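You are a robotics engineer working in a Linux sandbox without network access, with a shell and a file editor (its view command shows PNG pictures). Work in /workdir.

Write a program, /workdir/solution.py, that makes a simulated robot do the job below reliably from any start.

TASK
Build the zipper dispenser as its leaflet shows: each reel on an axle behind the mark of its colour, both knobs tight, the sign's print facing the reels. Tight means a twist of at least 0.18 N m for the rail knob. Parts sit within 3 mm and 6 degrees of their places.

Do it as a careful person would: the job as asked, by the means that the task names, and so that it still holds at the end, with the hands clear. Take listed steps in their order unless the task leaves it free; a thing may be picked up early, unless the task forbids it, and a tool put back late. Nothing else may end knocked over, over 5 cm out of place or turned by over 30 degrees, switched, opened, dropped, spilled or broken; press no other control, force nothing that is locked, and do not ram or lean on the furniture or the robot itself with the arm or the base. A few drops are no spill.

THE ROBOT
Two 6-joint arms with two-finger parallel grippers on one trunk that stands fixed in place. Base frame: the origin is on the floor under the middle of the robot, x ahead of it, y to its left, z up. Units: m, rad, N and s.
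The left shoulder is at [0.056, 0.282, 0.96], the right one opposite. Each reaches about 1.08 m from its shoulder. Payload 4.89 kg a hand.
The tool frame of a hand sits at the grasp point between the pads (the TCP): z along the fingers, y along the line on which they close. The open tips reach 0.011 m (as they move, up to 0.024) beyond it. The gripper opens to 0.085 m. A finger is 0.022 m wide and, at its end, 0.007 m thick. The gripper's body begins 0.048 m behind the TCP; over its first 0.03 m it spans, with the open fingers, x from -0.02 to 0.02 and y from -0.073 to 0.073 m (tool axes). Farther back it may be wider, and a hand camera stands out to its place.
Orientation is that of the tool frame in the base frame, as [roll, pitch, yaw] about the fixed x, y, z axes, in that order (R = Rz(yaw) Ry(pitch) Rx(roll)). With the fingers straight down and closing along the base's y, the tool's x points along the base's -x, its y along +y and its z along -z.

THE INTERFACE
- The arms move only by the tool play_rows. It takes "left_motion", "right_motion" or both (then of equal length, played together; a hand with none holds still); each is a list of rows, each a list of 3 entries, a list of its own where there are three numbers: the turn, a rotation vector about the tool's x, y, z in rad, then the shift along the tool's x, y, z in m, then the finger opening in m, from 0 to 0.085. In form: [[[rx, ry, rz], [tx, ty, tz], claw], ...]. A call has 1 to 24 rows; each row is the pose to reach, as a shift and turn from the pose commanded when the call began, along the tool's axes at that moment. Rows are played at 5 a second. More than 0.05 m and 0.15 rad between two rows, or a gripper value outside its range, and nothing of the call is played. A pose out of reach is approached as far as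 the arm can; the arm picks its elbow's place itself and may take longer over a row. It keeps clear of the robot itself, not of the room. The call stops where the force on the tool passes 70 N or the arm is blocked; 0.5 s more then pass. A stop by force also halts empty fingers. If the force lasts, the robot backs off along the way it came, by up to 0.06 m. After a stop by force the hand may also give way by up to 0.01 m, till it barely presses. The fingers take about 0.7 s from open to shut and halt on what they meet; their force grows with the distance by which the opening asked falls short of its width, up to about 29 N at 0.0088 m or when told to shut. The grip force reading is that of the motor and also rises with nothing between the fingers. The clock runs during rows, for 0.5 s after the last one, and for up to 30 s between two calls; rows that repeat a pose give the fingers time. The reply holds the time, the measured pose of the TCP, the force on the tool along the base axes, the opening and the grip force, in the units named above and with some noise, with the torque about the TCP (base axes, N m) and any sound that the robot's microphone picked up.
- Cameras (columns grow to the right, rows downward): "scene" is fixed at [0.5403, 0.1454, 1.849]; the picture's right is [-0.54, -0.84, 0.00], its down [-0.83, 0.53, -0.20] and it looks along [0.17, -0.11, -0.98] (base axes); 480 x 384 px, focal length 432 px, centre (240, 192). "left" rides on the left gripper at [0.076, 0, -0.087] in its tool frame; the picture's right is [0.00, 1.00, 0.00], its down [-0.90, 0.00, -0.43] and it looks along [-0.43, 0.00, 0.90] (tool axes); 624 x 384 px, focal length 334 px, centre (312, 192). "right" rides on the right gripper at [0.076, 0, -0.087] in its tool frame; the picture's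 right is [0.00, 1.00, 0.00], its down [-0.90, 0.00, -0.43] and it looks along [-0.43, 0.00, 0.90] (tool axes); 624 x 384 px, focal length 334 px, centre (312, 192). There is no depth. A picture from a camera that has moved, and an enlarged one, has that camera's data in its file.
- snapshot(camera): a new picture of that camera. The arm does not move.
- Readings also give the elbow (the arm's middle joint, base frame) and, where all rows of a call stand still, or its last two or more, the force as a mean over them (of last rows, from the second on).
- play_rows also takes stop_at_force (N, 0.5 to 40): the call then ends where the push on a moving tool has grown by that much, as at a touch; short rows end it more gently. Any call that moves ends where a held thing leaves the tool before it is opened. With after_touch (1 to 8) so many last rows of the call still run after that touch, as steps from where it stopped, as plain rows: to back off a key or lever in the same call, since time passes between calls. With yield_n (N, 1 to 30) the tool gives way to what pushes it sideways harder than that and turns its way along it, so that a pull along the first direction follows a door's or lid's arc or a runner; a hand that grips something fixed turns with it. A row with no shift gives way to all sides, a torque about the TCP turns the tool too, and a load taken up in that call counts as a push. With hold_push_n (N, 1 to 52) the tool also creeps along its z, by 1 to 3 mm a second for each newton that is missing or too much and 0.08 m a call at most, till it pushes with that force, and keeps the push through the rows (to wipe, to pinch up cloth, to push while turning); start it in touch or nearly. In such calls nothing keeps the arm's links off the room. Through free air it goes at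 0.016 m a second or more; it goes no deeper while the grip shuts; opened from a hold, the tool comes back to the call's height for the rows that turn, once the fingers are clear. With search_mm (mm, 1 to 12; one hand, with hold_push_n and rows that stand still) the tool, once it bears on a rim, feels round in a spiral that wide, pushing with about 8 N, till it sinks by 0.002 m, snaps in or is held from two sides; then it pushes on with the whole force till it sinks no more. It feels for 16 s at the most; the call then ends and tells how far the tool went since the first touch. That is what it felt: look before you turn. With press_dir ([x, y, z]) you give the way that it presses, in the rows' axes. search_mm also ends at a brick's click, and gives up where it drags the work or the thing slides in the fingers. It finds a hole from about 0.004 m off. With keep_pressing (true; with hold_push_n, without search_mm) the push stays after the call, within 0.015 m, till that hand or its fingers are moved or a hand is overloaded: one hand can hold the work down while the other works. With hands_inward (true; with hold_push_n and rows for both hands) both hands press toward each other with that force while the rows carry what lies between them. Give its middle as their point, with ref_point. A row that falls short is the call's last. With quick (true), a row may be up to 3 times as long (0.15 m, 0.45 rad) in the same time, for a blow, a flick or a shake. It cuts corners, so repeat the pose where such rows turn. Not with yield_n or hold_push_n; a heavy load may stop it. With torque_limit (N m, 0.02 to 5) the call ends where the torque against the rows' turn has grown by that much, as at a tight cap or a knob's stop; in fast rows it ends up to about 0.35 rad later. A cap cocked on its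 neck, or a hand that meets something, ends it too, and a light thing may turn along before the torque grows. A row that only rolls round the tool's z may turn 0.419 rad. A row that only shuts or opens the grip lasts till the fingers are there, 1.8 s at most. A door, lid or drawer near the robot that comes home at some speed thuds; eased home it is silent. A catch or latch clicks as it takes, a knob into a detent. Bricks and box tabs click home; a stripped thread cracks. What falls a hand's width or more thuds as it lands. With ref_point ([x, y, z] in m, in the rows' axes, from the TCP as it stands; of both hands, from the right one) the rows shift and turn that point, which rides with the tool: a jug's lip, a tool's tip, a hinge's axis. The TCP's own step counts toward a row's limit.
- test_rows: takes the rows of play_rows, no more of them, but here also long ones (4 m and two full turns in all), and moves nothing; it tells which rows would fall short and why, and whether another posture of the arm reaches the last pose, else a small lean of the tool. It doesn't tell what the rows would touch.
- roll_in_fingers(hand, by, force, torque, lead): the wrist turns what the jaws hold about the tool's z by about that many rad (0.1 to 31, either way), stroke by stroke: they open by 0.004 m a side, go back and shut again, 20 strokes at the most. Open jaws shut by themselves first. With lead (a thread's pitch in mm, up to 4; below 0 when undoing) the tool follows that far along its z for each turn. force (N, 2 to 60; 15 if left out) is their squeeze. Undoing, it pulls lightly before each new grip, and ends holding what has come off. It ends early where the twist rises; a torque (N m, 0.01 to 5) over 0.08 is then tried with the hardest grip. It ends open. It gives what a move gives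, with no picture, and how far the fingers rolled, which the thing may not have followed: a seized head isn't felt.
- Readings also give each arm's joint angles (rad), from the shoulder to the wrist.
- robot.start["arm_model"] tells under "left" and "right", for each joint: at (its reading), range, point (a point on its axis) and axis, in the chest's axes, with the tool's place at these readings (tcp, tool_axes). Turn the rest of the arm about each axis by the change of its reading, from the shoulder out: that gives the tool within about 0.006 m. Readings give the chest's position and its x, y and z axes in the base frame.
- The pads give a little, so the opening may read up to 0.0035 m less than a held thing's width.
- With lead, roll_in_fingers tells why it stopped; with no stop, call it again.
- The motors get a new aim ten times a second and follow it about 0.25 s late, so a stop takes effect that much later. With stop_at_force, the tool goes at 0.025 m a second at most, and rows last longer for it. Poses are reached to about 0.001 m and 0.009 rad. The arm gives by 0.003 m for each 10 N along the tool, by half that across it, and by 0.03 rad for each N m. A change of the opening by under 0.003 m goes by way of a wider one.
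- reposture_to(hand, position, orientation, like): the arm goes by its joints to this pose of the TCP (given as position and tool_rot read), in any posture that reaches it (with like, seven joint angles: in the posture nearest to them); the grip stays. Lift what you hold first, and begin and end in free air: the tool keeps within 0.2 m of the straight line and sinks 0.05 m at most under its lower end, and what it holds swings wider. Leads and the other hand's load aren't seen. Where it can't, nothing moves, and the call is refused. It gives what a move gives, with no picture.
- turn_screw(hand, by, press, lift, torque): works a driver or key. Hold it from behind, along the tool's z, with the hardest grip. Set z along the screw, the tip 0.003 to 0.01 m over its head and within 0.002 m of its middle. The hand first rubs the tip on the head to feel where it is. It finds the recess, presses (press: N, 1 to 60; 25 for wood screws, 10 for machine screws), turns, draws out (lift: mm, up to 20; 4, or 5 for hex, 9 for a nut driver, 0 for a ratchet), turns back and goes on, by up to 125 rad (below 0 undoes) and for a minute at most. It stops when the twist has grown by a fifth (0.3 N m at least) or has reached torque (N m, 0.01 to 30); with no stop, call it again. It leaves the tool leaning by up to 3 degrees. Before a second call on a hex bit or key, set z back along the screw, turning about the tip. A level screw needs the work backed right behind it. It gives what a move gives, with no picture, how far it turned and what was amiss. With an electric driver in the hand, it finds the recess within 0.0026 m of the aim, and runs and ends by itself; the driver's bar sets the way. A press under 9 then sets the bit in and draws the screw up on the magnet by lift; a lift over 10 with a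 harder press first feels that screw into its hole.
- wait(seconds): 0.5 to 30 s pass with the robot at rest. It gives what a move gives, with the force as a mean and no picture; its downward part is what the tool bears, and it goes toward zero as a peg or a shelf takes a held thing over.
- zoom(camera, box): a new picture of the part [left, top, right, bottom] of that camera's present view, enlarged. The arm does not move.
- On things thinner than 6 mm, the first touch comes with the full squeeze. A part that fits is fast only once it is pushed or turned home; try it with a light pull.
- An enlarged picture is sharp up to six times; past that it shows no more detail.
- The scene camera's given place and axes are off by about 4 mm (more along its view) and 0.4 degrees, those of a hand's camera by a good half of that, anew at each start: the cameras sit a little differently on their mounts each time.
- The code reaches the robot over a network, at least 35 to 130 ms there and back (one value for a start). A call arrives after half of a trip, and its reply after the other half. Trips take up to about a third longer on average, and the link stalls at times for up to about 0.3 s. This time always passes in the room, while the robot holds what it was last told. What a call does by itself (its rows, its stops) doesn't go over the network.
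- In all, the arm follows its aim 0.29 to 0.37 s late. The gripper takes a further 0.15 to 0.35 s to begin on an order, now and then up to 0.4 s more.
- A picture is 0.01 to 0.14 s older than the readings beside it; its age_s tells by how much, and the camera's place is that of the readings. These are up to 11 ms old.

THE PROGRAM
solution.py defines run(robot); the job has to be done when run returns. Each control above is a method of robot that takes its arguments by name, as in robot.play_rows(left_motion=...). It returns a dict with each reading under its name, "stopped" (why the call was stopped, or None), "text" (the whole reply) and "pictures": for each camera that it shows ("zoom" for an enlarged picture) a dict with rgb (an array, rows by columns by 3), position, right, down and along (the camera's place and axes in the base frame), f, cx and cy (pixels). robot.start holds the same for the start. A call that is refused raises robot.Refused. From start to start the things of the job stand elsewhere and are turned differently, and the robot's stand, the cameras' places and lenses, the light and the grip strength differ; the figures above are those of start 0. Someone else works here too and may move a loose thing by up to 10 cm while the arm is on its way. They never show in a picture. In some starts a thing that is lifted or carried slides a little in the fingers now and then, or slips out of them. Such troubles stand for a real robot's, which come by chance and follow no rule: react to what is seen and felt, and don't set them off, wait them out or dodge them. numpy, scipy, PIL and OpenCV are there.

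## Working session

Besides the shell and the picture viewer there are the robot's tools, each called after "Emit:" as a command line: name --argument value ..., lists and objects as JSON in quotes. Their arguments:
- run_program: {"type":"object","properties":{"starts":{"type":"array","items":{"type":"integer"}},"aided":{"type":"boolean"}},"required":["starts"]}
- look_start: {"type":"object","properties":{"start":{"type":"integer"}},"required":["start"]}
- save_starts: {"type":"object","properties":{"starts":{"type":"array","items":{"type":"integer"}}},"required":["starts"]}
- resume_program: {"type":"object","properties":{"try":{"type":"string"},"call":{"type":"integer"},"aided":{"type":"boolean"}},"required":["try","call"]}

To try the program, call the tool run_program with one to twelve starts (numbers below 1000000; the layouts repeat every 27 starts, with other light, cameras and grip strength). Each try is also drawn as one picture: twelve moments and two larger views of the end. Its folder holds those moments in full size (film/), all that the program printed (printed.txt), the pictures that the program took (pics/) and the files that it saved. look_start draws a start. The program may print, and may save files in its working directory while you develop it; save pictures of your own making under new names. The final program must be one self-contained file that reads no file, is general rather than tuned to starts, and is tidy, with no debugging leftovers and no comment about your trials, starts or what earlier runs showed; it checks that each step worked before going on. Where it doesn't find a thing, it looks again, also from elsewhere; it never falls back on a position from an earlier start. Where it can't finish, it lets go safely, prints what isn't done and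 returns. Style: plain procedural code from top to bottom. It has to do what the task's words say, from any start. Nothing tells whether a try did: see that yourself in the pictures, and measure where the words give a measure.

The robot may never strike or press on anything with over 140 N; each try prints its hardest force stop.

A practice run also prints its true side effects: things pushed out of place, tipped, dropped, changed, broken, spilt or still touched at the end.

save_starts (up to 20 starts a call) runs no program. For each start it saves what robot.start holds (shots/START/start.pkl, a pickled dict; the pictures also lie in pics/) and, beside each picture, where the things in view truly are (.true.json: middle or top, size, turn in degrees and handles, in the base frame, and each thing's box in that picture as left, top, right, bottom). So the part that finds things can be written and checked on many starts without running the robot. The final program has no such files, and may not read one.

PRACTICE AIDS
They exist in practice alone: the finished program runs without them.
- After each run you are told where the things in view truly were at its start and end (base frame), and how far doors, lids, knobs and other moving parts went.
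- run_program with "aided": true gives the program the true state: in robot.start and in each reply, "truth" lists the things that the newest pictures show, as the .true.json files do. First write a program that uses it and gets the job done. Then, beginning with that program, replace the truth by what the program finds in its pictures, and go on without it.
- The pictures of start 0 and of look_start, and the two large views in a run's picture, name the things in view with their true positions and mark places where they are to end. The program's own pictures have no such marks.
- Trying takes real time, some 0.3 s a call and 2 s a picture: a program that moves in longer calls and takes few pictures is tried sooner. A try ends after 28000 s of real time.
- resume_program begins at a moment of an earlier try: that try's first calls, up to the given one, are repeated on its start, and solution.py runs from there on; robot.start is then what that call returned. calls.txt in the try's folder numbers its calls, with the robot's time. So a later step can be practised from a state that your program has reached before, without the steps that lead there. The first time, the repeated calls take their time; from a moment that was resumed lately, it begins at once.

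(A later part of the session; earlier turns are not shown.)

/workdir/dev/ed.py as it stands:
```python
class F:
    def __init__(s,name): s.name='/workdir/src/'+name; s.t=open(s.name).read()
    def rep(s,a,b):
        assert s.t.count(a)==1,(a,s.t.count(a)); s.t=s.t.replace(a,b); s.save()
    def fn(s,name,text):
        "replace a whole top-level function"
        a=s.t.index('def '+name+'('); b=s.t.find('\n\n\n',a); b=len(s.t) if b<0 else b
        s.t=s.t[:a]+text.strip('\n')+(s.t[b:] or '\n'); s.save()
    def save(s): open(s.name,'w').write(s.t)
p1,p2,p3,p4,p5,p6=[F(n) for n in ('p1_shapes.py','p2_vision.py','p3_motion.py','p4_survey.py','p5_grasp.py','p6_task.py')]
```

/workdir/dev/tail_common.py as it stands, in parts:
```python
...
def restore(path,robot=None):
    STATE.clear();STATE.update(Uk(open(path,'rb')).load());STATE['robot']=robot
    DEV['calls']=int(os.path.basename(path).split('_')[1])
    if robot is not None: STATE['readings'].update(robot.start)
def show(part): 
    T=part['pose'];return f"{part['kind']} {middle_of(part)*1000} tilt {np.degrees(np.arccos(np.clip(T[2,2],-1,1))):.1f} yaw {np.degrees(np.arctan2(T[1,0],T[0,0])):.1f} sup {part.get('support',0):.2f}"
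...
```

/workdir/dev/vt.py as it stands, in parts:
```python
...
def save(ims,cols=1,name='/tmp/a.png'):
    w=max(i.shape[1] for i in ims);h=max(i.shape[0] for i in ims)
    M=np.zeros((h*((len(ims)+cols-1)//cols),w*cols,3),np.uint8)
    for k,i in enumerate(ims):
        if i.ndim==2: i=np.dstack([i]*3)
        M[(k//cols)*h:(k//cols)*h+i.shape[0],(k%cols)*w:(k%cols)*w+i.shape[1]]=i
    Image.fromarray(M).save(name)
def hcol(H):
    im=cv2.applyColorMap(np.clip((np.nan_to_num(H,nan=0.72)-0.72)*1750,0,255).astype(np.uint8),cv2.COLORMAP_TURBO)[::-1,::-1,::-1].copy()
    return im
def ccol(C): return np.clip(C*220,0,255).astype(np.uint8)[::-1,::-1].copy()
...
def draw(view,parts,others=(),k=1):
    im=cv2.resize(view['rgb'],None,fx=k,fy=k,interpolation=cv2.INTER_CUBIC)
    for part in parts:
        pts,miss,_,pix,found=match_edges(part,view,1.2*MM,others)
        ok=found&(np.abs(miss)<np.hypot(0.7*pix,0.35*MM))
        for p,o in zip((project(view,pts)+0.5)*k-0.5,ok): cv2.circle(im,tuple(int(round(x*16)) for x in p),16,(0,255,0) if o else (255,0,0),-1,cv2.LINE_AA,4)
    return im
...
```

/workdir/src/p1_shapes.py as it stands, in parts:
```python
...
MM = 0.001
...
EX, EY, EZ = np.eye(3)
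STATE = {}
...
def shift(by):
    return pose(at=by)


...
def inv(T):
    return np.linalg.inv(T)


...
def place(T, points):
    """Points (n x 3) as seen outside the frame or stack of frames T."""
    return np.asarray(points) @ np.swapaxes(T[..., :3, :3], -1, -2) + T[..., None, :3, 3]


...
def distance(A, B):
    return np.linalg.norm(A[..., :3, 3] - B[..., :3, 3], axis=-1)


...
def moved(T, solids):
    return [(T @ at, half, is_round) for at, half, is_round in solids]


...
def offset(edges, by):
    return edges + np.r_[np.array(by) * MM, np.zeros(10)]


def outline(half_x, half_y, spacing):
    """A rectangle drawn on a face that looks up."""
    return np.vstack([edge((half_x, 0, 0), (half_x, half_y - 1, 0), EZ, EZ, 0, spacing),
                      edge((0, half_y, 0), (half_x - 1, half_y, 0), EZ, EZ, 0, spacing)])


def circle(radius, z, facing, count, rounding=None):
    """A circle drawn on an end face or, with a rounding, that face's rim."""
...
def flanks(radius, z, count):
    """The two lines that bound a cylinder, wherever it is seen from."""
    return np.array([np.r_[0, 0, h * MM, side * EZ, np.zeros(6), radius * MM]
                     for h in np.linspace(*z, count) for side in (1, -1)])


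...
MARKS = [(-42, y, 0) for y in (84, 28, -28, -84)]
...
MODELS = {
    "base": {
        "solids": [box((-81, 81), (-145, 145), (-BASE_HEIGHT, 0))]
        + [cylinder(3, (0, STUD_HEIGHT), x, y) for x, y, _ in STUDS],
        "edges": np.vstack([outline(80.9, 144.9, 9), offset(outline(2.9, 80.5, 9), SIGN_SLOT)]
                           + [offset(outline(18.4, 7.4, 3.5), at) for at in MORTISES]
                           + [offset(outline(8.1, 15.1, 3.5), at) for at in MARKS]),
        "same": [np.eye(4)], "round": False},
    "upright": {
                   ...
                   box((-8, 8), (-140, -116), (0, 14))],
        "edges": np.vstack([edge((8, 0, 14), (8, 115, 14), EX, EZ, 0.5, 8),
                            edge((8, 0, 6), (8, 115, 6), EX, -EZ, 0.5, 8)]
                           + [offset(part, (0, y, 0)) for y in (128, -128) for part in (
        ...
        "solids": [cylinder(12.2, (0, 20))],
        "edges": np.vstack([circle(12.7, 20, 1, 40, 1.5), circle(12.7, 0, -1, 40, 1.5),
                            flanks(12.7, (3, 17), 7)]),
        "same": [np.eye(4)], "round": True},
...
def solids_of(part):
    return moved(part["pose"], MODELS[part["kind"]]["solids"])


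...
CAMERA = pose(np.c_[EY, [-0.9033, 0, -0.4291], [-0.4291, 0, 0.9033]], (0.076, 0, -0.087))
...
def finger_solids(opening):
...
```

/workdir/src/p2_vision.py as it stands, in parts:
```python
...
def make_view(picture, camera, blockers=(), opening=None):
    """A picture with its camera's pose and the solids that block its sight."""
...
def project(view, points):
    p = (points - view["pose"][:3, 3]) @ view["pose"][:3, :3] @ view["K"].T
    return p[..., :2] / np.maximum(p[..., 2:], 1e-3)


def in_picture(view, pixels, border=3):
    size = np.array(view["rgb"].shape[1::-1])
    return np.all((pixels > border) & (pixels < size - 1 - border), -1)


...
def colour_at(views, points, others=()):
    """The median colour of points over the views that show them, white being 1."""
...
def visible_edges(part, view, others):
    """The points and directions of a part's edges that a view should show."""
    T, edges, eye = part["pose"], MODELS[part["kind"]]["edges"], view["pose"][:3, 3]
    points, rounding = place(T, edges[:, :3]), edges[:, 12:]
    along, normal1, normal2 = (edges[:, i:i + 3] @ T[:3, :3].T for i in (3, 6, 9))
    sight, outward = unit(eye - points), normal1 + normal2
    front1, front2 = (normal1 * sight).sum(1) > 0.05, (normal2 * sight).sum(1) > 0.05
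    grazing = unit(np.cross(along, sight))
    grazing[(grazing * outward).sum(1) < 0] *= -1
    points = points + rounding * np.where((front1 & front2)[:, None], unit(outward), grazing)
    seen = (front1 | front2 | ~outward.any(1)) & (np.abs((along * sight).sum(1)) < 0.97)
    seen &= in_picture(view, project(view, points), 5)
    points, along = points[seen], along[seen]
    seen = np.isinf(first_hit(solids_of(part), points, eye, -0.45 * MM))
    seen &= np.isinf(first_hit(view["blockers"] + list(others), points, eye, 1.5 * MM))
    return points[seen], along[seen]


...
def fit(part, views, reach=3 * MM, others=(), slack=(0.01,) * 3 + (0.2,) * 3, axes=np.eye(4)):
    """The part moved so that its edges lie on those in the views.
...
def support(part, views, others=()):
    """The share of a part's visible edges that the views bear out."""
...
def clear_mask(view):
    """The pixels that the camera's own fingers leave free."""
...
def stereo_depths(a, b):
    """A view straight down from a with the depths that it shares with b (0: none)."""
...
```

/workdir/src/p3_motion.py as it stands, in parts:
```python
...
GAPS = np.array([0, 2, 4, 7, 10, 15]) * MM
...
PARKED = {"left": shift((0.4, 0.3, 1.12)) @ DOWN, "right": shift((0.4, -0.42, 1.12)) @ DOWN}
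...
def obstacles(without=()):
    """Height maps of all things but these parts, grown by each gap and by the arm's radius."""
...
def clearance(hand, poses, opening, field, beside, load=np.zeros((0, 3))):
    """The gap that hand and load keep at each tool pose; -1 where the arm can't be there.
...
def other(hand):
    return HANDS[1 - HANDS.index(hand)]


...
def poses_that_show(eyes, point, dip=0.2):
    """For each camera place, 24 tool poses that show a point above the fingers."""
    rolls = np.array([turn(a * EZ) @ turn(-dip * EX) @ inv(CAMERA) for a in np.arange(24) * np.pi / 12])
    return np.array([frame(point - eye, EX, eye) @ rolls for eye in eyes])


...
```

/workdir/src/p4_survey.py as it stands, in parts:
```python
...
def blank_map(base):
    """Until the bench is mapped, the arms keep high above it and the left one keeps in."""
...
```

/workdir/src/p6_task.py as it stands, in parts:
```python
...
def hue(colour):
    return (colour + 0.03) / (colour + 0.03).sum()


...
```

View /tmp/a.png

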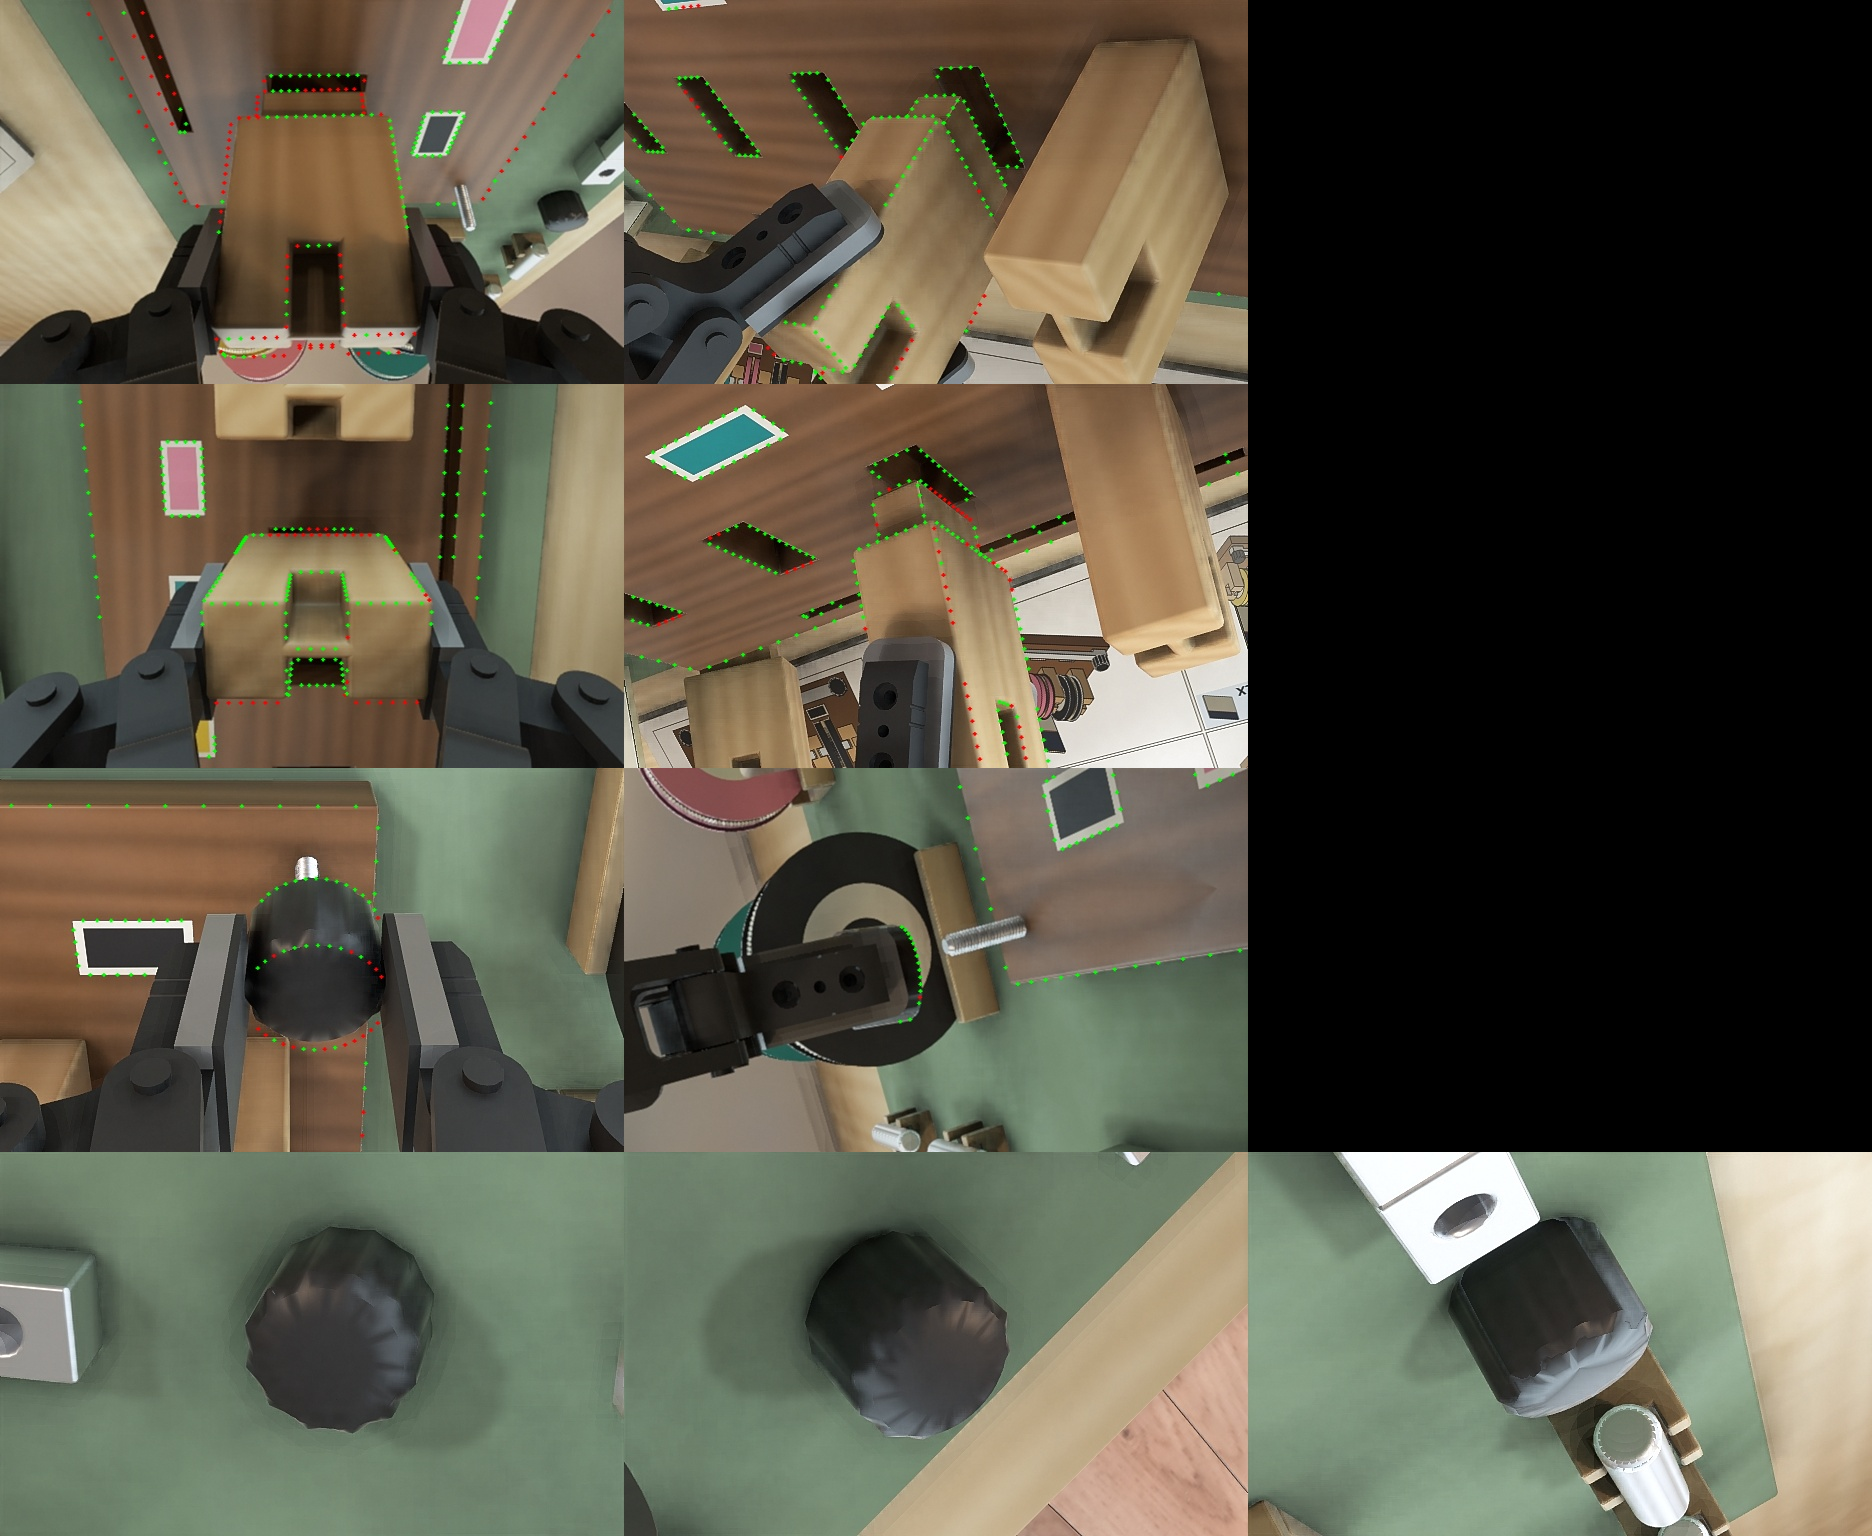

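```bash
cd /workdir; cat > /tmp/t.py <<'EOF'
exec(open('/workdir/dev/vt.py').read())
restore('/workdir/runs/013_start0/ck_133_survey.pkl')
M=STATE['map']
for p in STATE['doubtful']: print(show(p),p['likeness'])
tape = np.vstack([circle(33, 13.5 * side, side, 36)[:, :3] for side in (1, -1)])
for r in STATE['parts']:
    if r['kind']=='reel': print(hue(colour_at(r['views'],place(r['pose'],tape),solids_of(r)))*100, colour_at(r['views'],place(r['pose'],tape),solids_of(r))*100)
print(np.array([v['pose'][:2,3] for v in M['views']]).T*100)
save([cv2.resize(x,None,fx=2,fy=2,interpolation=0) for x in (hcol(np.where(M['known'],M['heights'],np.nan)),ccol(M['colours']))],1)
EOF
python3 /tmp/t.py; ls runs/013_start0/pics | grep png | sed -n '78,100p' | tr '\n' ' '
```

```text
sign [ 902.7 -217.6  828.1] tilt 3.7 yaw -0.1 sup 0.49 0.8336699803670247
reel [ 646.4 -322.9  788.7] tilt 89.6 yaw 71.4 sup 0.26 0.5672707557678223
reel [ 813.1 -350.6  775.7] tilt 89.7 yaw 19.8 sup 0.28 0.49182003537813823
reel [ 723.2 -369.4  778.7] tilt 90.2 yaw 142.5 sup 0.27 0.506890379720264
upright [ 807.5 -230.3  754.5] tilt 88.0 yaw -90.0 sup 0.41 0.5429861889945136
upright [ 722.8 -164.4  753.2] tilt 84.0 yaw -89.1 sup 0.39 0.508238779173957
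axle [809.6 471.2 740.6] tilt 89.3 yaw 89.8 sup 0.29 0.29871597843510767
axle [1064.5 -178.9  858.4] tilt 91.0 yaw 69.5 sup 0.28 0.2619014768039479
knob [ 799.7 -270.7  756.5] tilt 89.0 yaw 2.4 sup 0.29 0.4886467903852463
knob [ 713.6 -132.4  754.5] tilt 90.2 yaw 17.7 sup 0.18 0.4831739768937782
[34.6 35.2 30.3] [25.1 25.6 21.6]
[24.5 39.  36.5] [24.6 41.  38.1]
[43.5 28.1 28.4] [67.8 42.7 43.1]
[[ 55.3  66.8  79.   90.9 102.8 102.8  91.1  79.   67.   55.2  55.4  66.5  77.7  89.3 100.4  97.8  87.2  76.7  65.8  55.1  55.4  65.4  75.3  85.3  95.2  90.2  78.6  67.1  55.3  55.   65.7  76.6
   87.2  97.7 100.5  89.5  77.8  66.3  55.3  55.3  67.2  79.1  90.9 102.7  97.8  87.1  76.5  65.7  55.2]
 [-47.6 -47.8 -47.7 -47.7 -47.9 -36.9 -36.9 -36.8 -37.  -36.9 -25.8 -25.6 -26.  -25.9 -25.7 -14.8 -14.7 -15.1 -14.9 -14.8  -3.7  -3.8  -3.7  -3.7  -3.9   7.    7.5   7.2   7.3  14.   14.1  14.2
   14.   14.1  25.2  25.1  25.3  25.1  25.2  36.1  36.3  35.9  36.4  36.2  47.2  47.4  47.1  47.1  47. ]]
211_zoom.png 214_zoom.png 216_zoom.png 224_zoom.png 225_zoom.png 227_zoom.png 229_zoom.png 234_zoom.png 239_zoom.png 243_zoom.png 246_zoom.png 248_zoom.png 253_zoom.png 255_zoom.png 263_zoom.png 264_zoom.png 266_zoom.png 268_zoom.png 274_zoom.png 279_zoom.png 281_zoom.png 284_zoom.png 287_zoom.png 
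```

View /tmp/a.png

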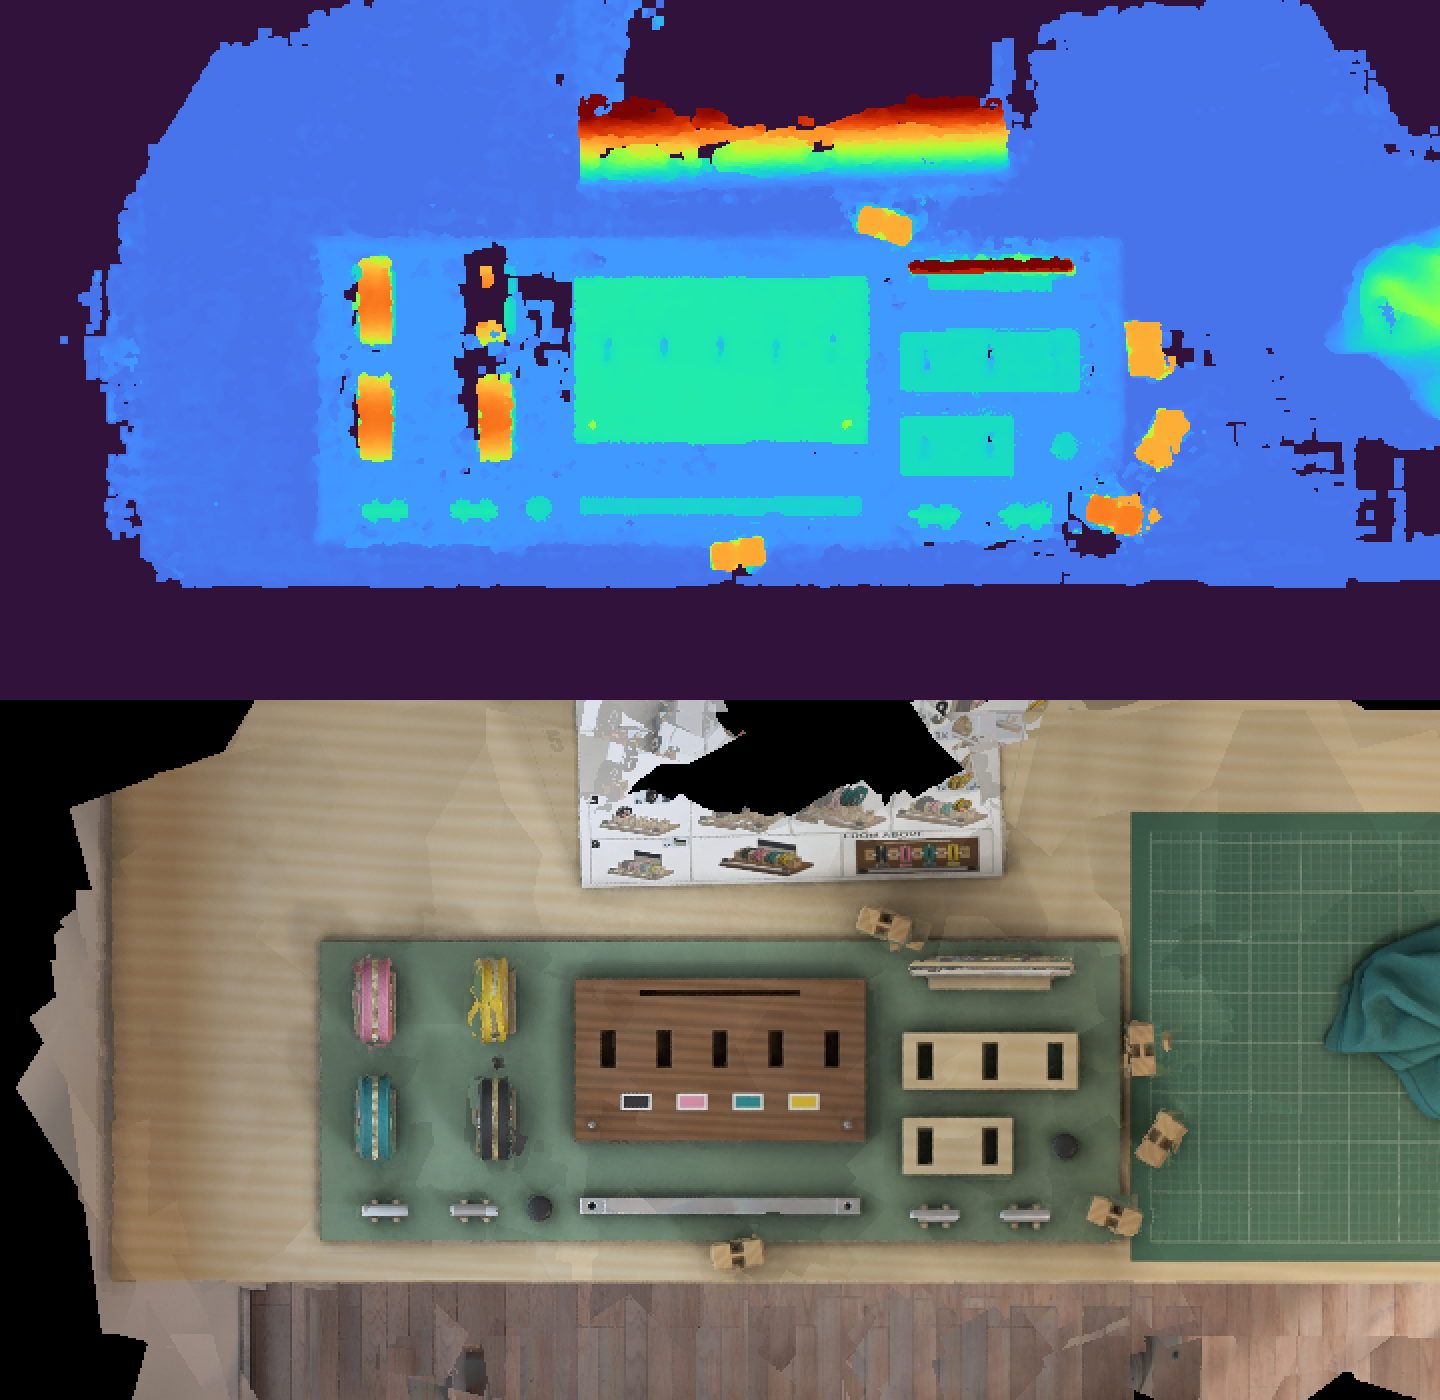

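```bash
cd /workdir; cat > /tmp/t.py <<'EOF'
exec(open('/workdir/dev/vt.py').read())
restore('/workdir/runs/013_start0/ck_133_survey.pkl')
M=STATE['map'];V=M['views']
P=np.array([0.862,0.298,0.83])
ims=[]
for (i,a),(j,b) in itertools.combinations(enumerate(V),2):
    if a['camera']==b['camera'] and 0.06<distance(a['pose'],b['pose'])<0.135 and np.linalg.norm((a['pose']+b['pose'])[:2,3]/2-P[:2])<0.13:
        d=stereo_depths(a,b);print(i,j,(d['depths']>0).mean()*100)
        H=np.where(d['depths']>0,a['pose'][2,3]-d['depths'].astype(np.float32),np.nan)
        im=hcol(H)[::-1,::-1].copy();cv2.circle(im,tuple(project(d,P).astype(int).tolist()),50,(255,255,255),2)
        ims.append(cv2.resize(im,None,fx=0.45,fy=0.45))
for i in (31,32,36,37,41,42): ims.append(cv2.resize(V[i]['rgb']*clear_mask(V[i])[...,None],None,fx=0.69,fy=0.69))
save(ims,4)
EOF
python3 /tmp/t.py
```

```text
32 35 10.986458333333333
34 35 17.976041666666667
35 36 15.91607142857143
35 42 10.113988095238096
36 41 11.306547619047619
41 42 11.18139880952381
42 43 13.644494047619046
42 45 12.44672619047619
```

View /tmp/a.png

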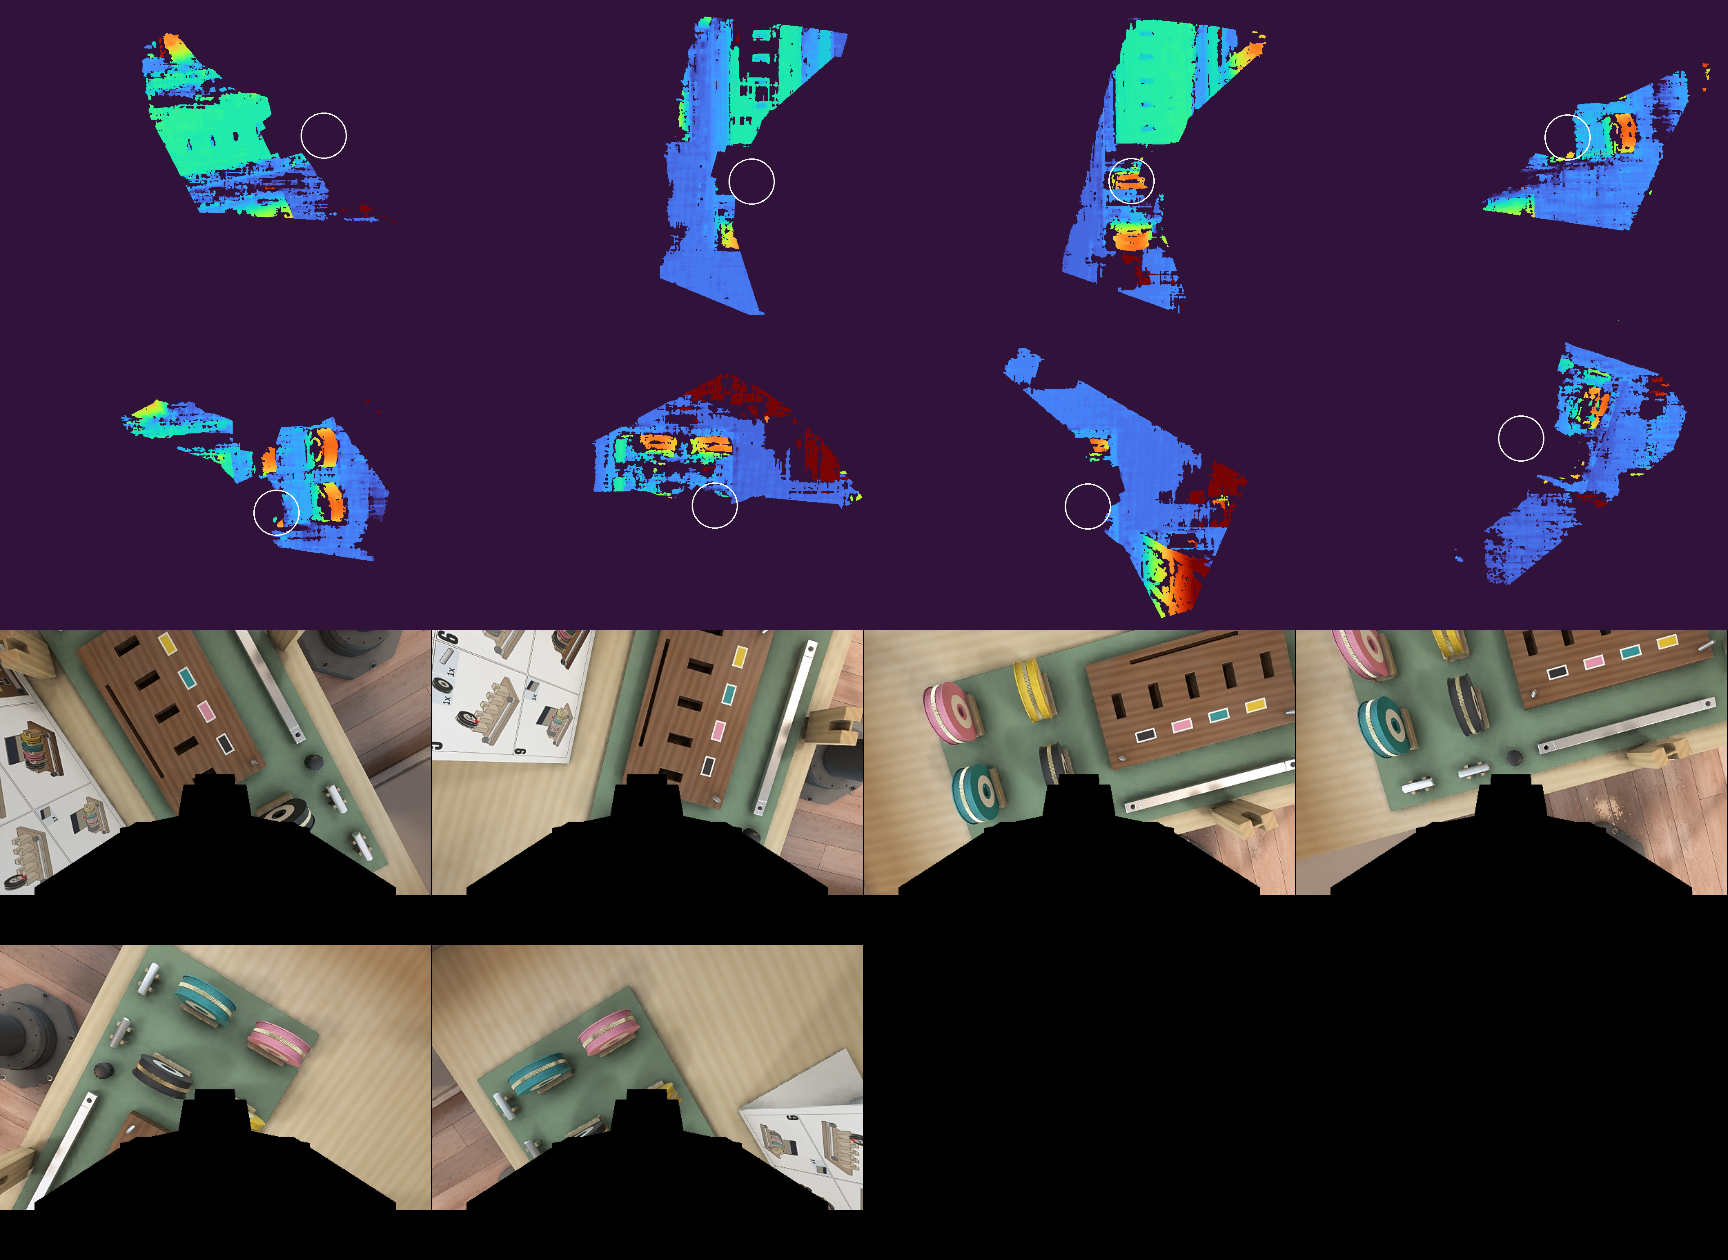

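```bash
cd /workdir; cat > /tmp/t.py <<'EOF'
exec(open('/workdir/dev/vt.py').read())
import json
restore('/workdir/runs/013_start0/ck_271_rail.pkl')
def load(name,cam,op):
    j=json.load(open(name+'.json'));j['rgb']=np.array(Image.open(name+'.png').convert('RGB'))
    v=make_view(j,cam,(),op);v['blockers']=moved(v['given']@inv(CAMERA),finger_solids(op));return v
fs=sorted(glob.glob('/workdir/runs/013_start0/pics/*.png'));print([os.path.basename(f) for f in fs[-14:]])
rail=[p for p in STATE['parts'] if p['kind']=='rail'][0]
for f in fs[-14:]:
    j=json.load(open(f[:-3]+'json'));print(os.path.basename(f),j['position'],j['f'])
for op in (0,0.03,0.06,0.085):
    v=dict(STATE['map']['views'][0],opening=op);print(op,clear_mask(v).mean())
save([np.array(Image.open(f).convert('RGB')) for f in fs[-12:-6]]+[draw(v,[rail]) for v in rail['views']],3)
EOF
python3 /tmp/t.py
```

```text
['299_zoom.png', '302_zoom.png', '305_zoom.png', '310_zoom.png', '313_zoom.png', '316_zoom.png', '319_zoom.png', '322_zoom.png', '328_zoom.png', '330_zoom.png', '333_zoom.png', '336_zoom.png', '348_zoom.png', '349_zoom.png']
299_zoom.png [0.8724, 0.0598, 0.9779] 1036.3
302_zoom.png [0.5396, 0.1891, 0.9395] 351.7
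305_zoom.png [0.6579, -0.0924, 0.9392] 351.7
310_zoom.png [0.6491, 0.0279, 0.9263] 704.6
313_zoom.png [0.5478, 0.2937, 0.9741] 1626.3
316_zoom.png [0.8176, 0.2484, 0.9397] 1626.4
319_zoom.png [0.6545, 0.025, 0.8504] 1624.2
322_zoom.png [0.5776, 0.297, 0.9227] 699.6
328_zoom.png [0.5731, 0.2793, 0.8856] 690.4
330_zoom.png [0.6593, 0.1958, 0.9444] 712.1
333_zoom.png [0.6641, 0.1977, 0.9296] 712.1
336_zoom.png [0.7348, -0.0244, 0.8835] 875.3
348_zoom.png [0.6449, 0.1837, 0.9645] 546.6
349_zoom.png [0.7347, -0.0246, 0.8835] 678.7
0 0.7991745125534188
0.03 0.7805363581730769
0.06 0.7900682759081197
0.085 0.8304453792735043
```

View /tmp/a.png

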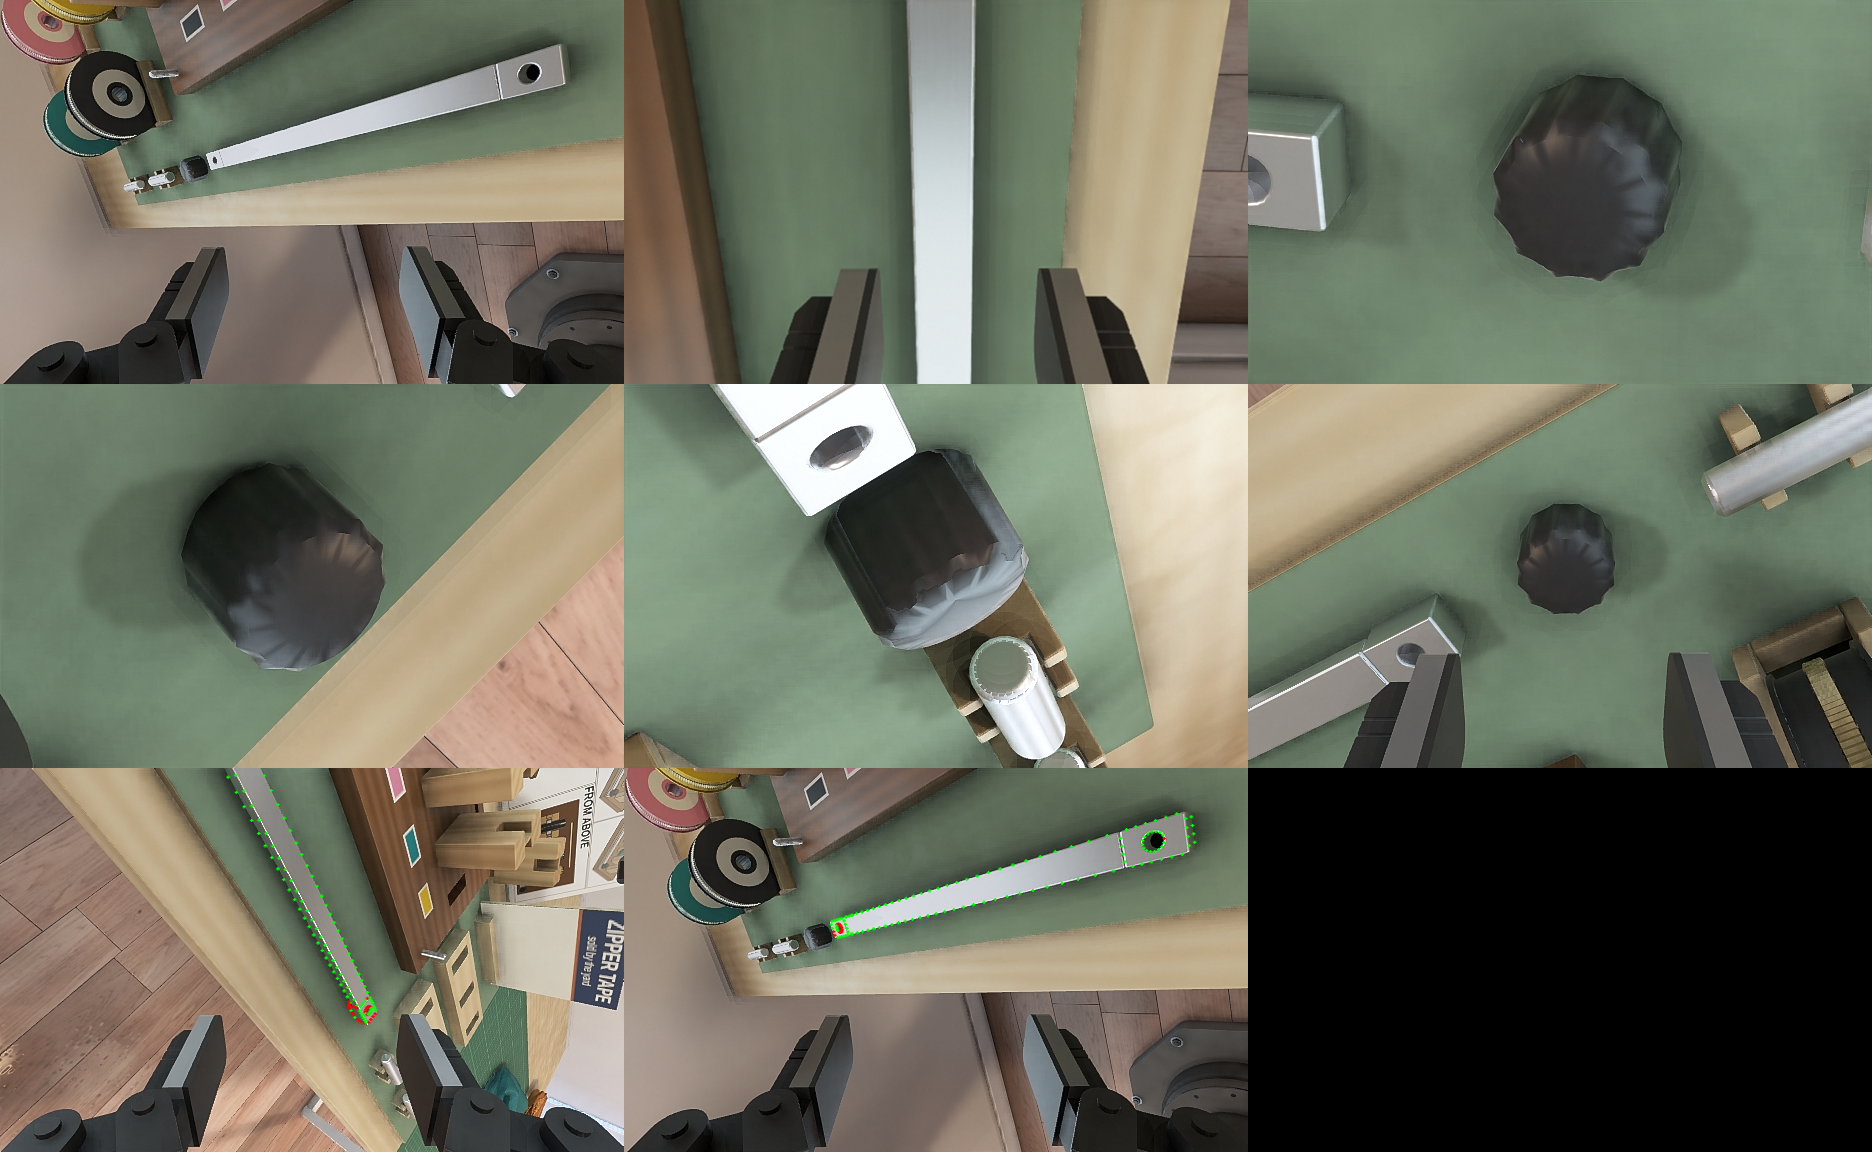

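```bash
cd /workdir; cat > /tmp/e.py <<'EOF'
exec(open('/workdir/dev/ed.py').read())
p1.rep('''                           + [offset(outline(8.1, 15.1, 3.5), at) for at in MARKS]),''','''                           + [offset(outline(8.1, 15.1, 3.5), at) for at in MARKS]
                           + [offset(outline(5.5, 12.5, 5), at) for at in MARKS]),''')
p1.rep('''EX, EZ, 0.5, 8),''','''EX, EZ, 0.5, 4),''')
p1.rep('''EX, -EZ, 0.5, 8)]''','''EX, -EZ, 0.5, 6)]''')
p2.rep('''    seen &= in_picture(view, project(view, points), 5)
''','''    seen &= in_picture(view, project(view, points), 5) & ~(front1 & front2 & (rounding[:, 0] > 1.2 * MM))
''')
EOF
python3 /tmp/e.py; cat > /tmp/t.py <<'EOF'
exec(open('/workdir/dev/vt.py').read())
import json
restore('/workdir/runs/013_start0/ck_305_knob.pkl')
k=[p for p in STATE['parts'] if p['kind']=='knob' and p.get('placed')][0]
V=k['views']
part={'kind':'knob','pose':shift((0.6538,0.2522,0.749))}
for R in (12.4,12.7,13):
  for rt,rb in ((1.5,1.5),(2.5,2.5),(3.5,2.5),(3.5,3.5),(4.5,3.5)):
    MODELS['knob']['edges']=np.vstack([circle(R, 20, 1, 40, rt), circle(R, 0, -1, 40, rb),flanks(R, (4, 16), 7)])
    f=fit(part,V,2*MM,(),(0.003,)*3+(1e-4,)*3);g=fit(f,V,2*MM);print(R,rt,rb,show(f),'|',show(g))
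restore('/workdir/runs/013_start0/ck_133_survey.pkl')
B=STATE['base'];E=MODELS['base']['edges'].copy()
for a in (5.2,5.5,5.8,6.1):
    MODELS['base']['edges']=np.vstack([offset(outline(a,a+7,3.5),at) for at in MARKS]);print(a,support(B,STATE['base views']))
EOF
python3 /tmp/t.py
```

```text
12.4 1.5 1.5 knob [653.7 252.  758.3] tilt 0.0 yaw 0.0 sup 0.64 | knob [653.9 252.2 758.1] tilt 3.3 yaw 7.0 sup 0.59
12.4 2.5 2.5 knob [653.7 251.9 758.3] tilt 0.0 yaw 0.0 sup 0.75 | knob [653.8 251.9 758.1] tilt 1.4 yaw 7.7 sup 0.71
12.4 3.5 2.5 knob [653.8 252.  758.5] tilt 0.0 yaw 0.0 sup 0.69 | knob [653.6 251.9 758.4] tilt 1.1 yaw 10.8 sup 0.68
12.4 3.5 3.5 knob [653.6 252.  758.2] tilt 0.0 yaw 0.0 sup 0.70 | knob [653.6 252.1 758.1] tilt 1.4 yaw 10.6 sup 0.69
12.4 4.5 3.5 knob [653.5 252.1 758.5] tilt 0.0 yaw 0.0 sup 0.67 | knob [653.9 252.1 758.3] tilt 1.5 yaw 11.1 sup 0.70
12.7 1.5 1.5 knob [653.7 252.  758.3] tilt 0.0 yaw -0.0 sup 0.61 | knob [653.6 251.9 758.4] tilt 2.2 yaw 8.1 sup 0.57
12.7 2.5 2.5 knob [653.7 252.1 758.1] tilt 0.0 yaw -0.0 sup 0.75 | knob [653.7 252.1 758.1] tilt 0.3 yaw 6.3 sup 0.75
12.7 3.5 2.5 knob [653.8 252.  758.5] tilt 0.0 yaw 0.0 sup 0.83 | knob [653.8 252.  758.4] tilt 0.8 yaw 5.0 sup 0.79
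12.7 3.5 3.5 knob [653.8 252.1 758.2] tilt 0.0 yaw 0.0 sup 0.77 | knob [653.8 252.1 758.1] tilt 0.6 yaw 4.6 sup 0.75
12.7 4.5 3.5 knob [653.8 252.1 758.4] tilt 0.0 yaw 0.0 sup 0.76 | knob [653.8 252.2 758.3] tilt 0.8 yaw 4.7 sup 0.77
13 1.5 1.5 knob [653.6 252.1 758.3] tilt 0.0 yaw -0.0 sup 0.53 | knob [653.7 252.  758.9] tilt 5.3 yaw -4.2 sup 0.49
13 2.5 2.5 knob [653.8 252.1 757.9] tilt 0.0 yaw -0.0 sup 0.52 | knob [653.9 252.1 758.1] tilt 3.5 yaw 0.7 sup 0.53
13 3.5 2.5 knob [653.6 252.2 758.3] tilt 0.0 yaw 0.0 sup 0.59 | knob [653.7 252.1 758.5] tilt 2.1 yaw 1.2 sup 0.60
13 3.5 3.5 knob [653.7 252.1 758.1] tilt 0.0 yaw -0.0 sup 0.62 | knob [653.7 252.  758. ] tilt 1.9 yaw 8.4 sup 0.58
13 4.5 3.5 knob [653.7 252.  758.4] tilt 0.0 yaw -0.0 sup 0.58 | knob [653.7 252.1 758.3] tilt 2.2 yaw 7.3 sup 0.54
5.2 0.5411311053984575
5.5 0.7275064267352185
5.8 0.7133676092544987
6.1 0.5231362467866324
```

```bash
cd /workdir; cat > /tmp/e.py <<'EOF'
exec(open('/workdir/dev/ed.py').read())
p1.rep('outline(5.5, 12.5, 5)','outline(5.65, 12.65, 5)')
p1.rep('''circle(12.7, 20, 1, 40, 1.5), circle(12.7, 0, -1, 40, 1.5),
                            flanks(12.7, (3, 17), 7)''','''circle(12.7, 20, 1, 48, 3.5), circle(12.7, 0, -1, 48, 2.5),
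                            flanks(12.7, (4, 16), 8)''')
EOF
python3 /tmp/e.py; cat > /tmp/t.py <<'EOF'
exec(open('/workdir/dev/vt.py').read())
restore('/workdir/runs/013_start0/ck_133_survey.pkl')
base=STATE['base']['pose'][:3,3]
blank_map(base);F=obstacles()
for hand,rows in (('right',np.arange(-0.55,0.03,0.095)),('left',np.arange(0.07,0.46,0.095))):
  for y in rows:
    out=[]
    for k in range(24):
        xs=np.arange(-0.25,0.251,0.025)
        P=np.array([poses_that_show([base+(x,y,0.35)],base+(0.85*x,y,0),0.2)[0,k] for x in xs])
        ok=clearance(hand,P,0,F,[PARKED[other(hand)]])>=GAPS[-1]
        out.append(f'{ok.sum():2d}')
    print(hand,f'{y:5.2f}',*out)
print([int(np.degrees(np.arctan2(T[1,0],T[0,0]))) for T in poses_that_show([base+(0,0,0.35)],base+(0,0,0),0.2)[0]])
EOF
python3 /tmp/t.py
```

```text
right -0.55 14 15 17 18 18 19 19  0 18 18 17 16 15 14 13 12 11 11 10 10 11 11 12 13
right -0.46 15 16 17 18 19 19  7  2 19 18 17 16 15 13 12 11 11 10 10 11 11 12 13 14
right -0.36 15 16 17 18 19 19  0 19 18 17 16 15 14 13 12 11 10 10 10 10 11 12 13 14
right -0.27 15 16 17 18 18  3  6 18 17 16 15 14 12 11 10 10  9  9  9 10 10 11 12 14
right -0.17 14 15 16 17 17  0 17 16 15 14 13 12 10  9  8  8  8  8  8  9  9 10 12 13
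right -0.08 13 14 15 16  7  6 15 15 13 12 11  9  8  7  6  6  6  6  6  7  8  9 10 12
right  0.02 11 12 13 14  0 14 13 12 11  8  7  5  5  4  3  3  3  3  4  5  6  8  9 10
left  0.07 11 13 14 15 16 17 17  0 18 17 16 16 14 13 12 11 10  9  9  8  8  9  9 10
left  0.17 13 14 15 17 17 18  0 19 18 18 17 16 15 14 13 12 11 10 10 10 10 10 11 12
left  0.26 14 15 16 17 18 19  0 19  0  0  0  0  0  0  0  0  0 10 10 10 11 11 12 13
left  0.36 15 16 17 18  9  0  0  0  0  0  0  0  0  0  0  0  0  0  0  0  2 12 13 14
left  0.45  0  0  0  0  0  0  0  0  0  0  0  0  0  0  0  0  0  0  0  0  0  0  0  0
[90, 75, 60, 45, 30, 15, 0, -14, -29, -44, -59, -74, -89, -104, -119, -134, -149, -164, -179, 165, 150, 135, 120, 105]
```

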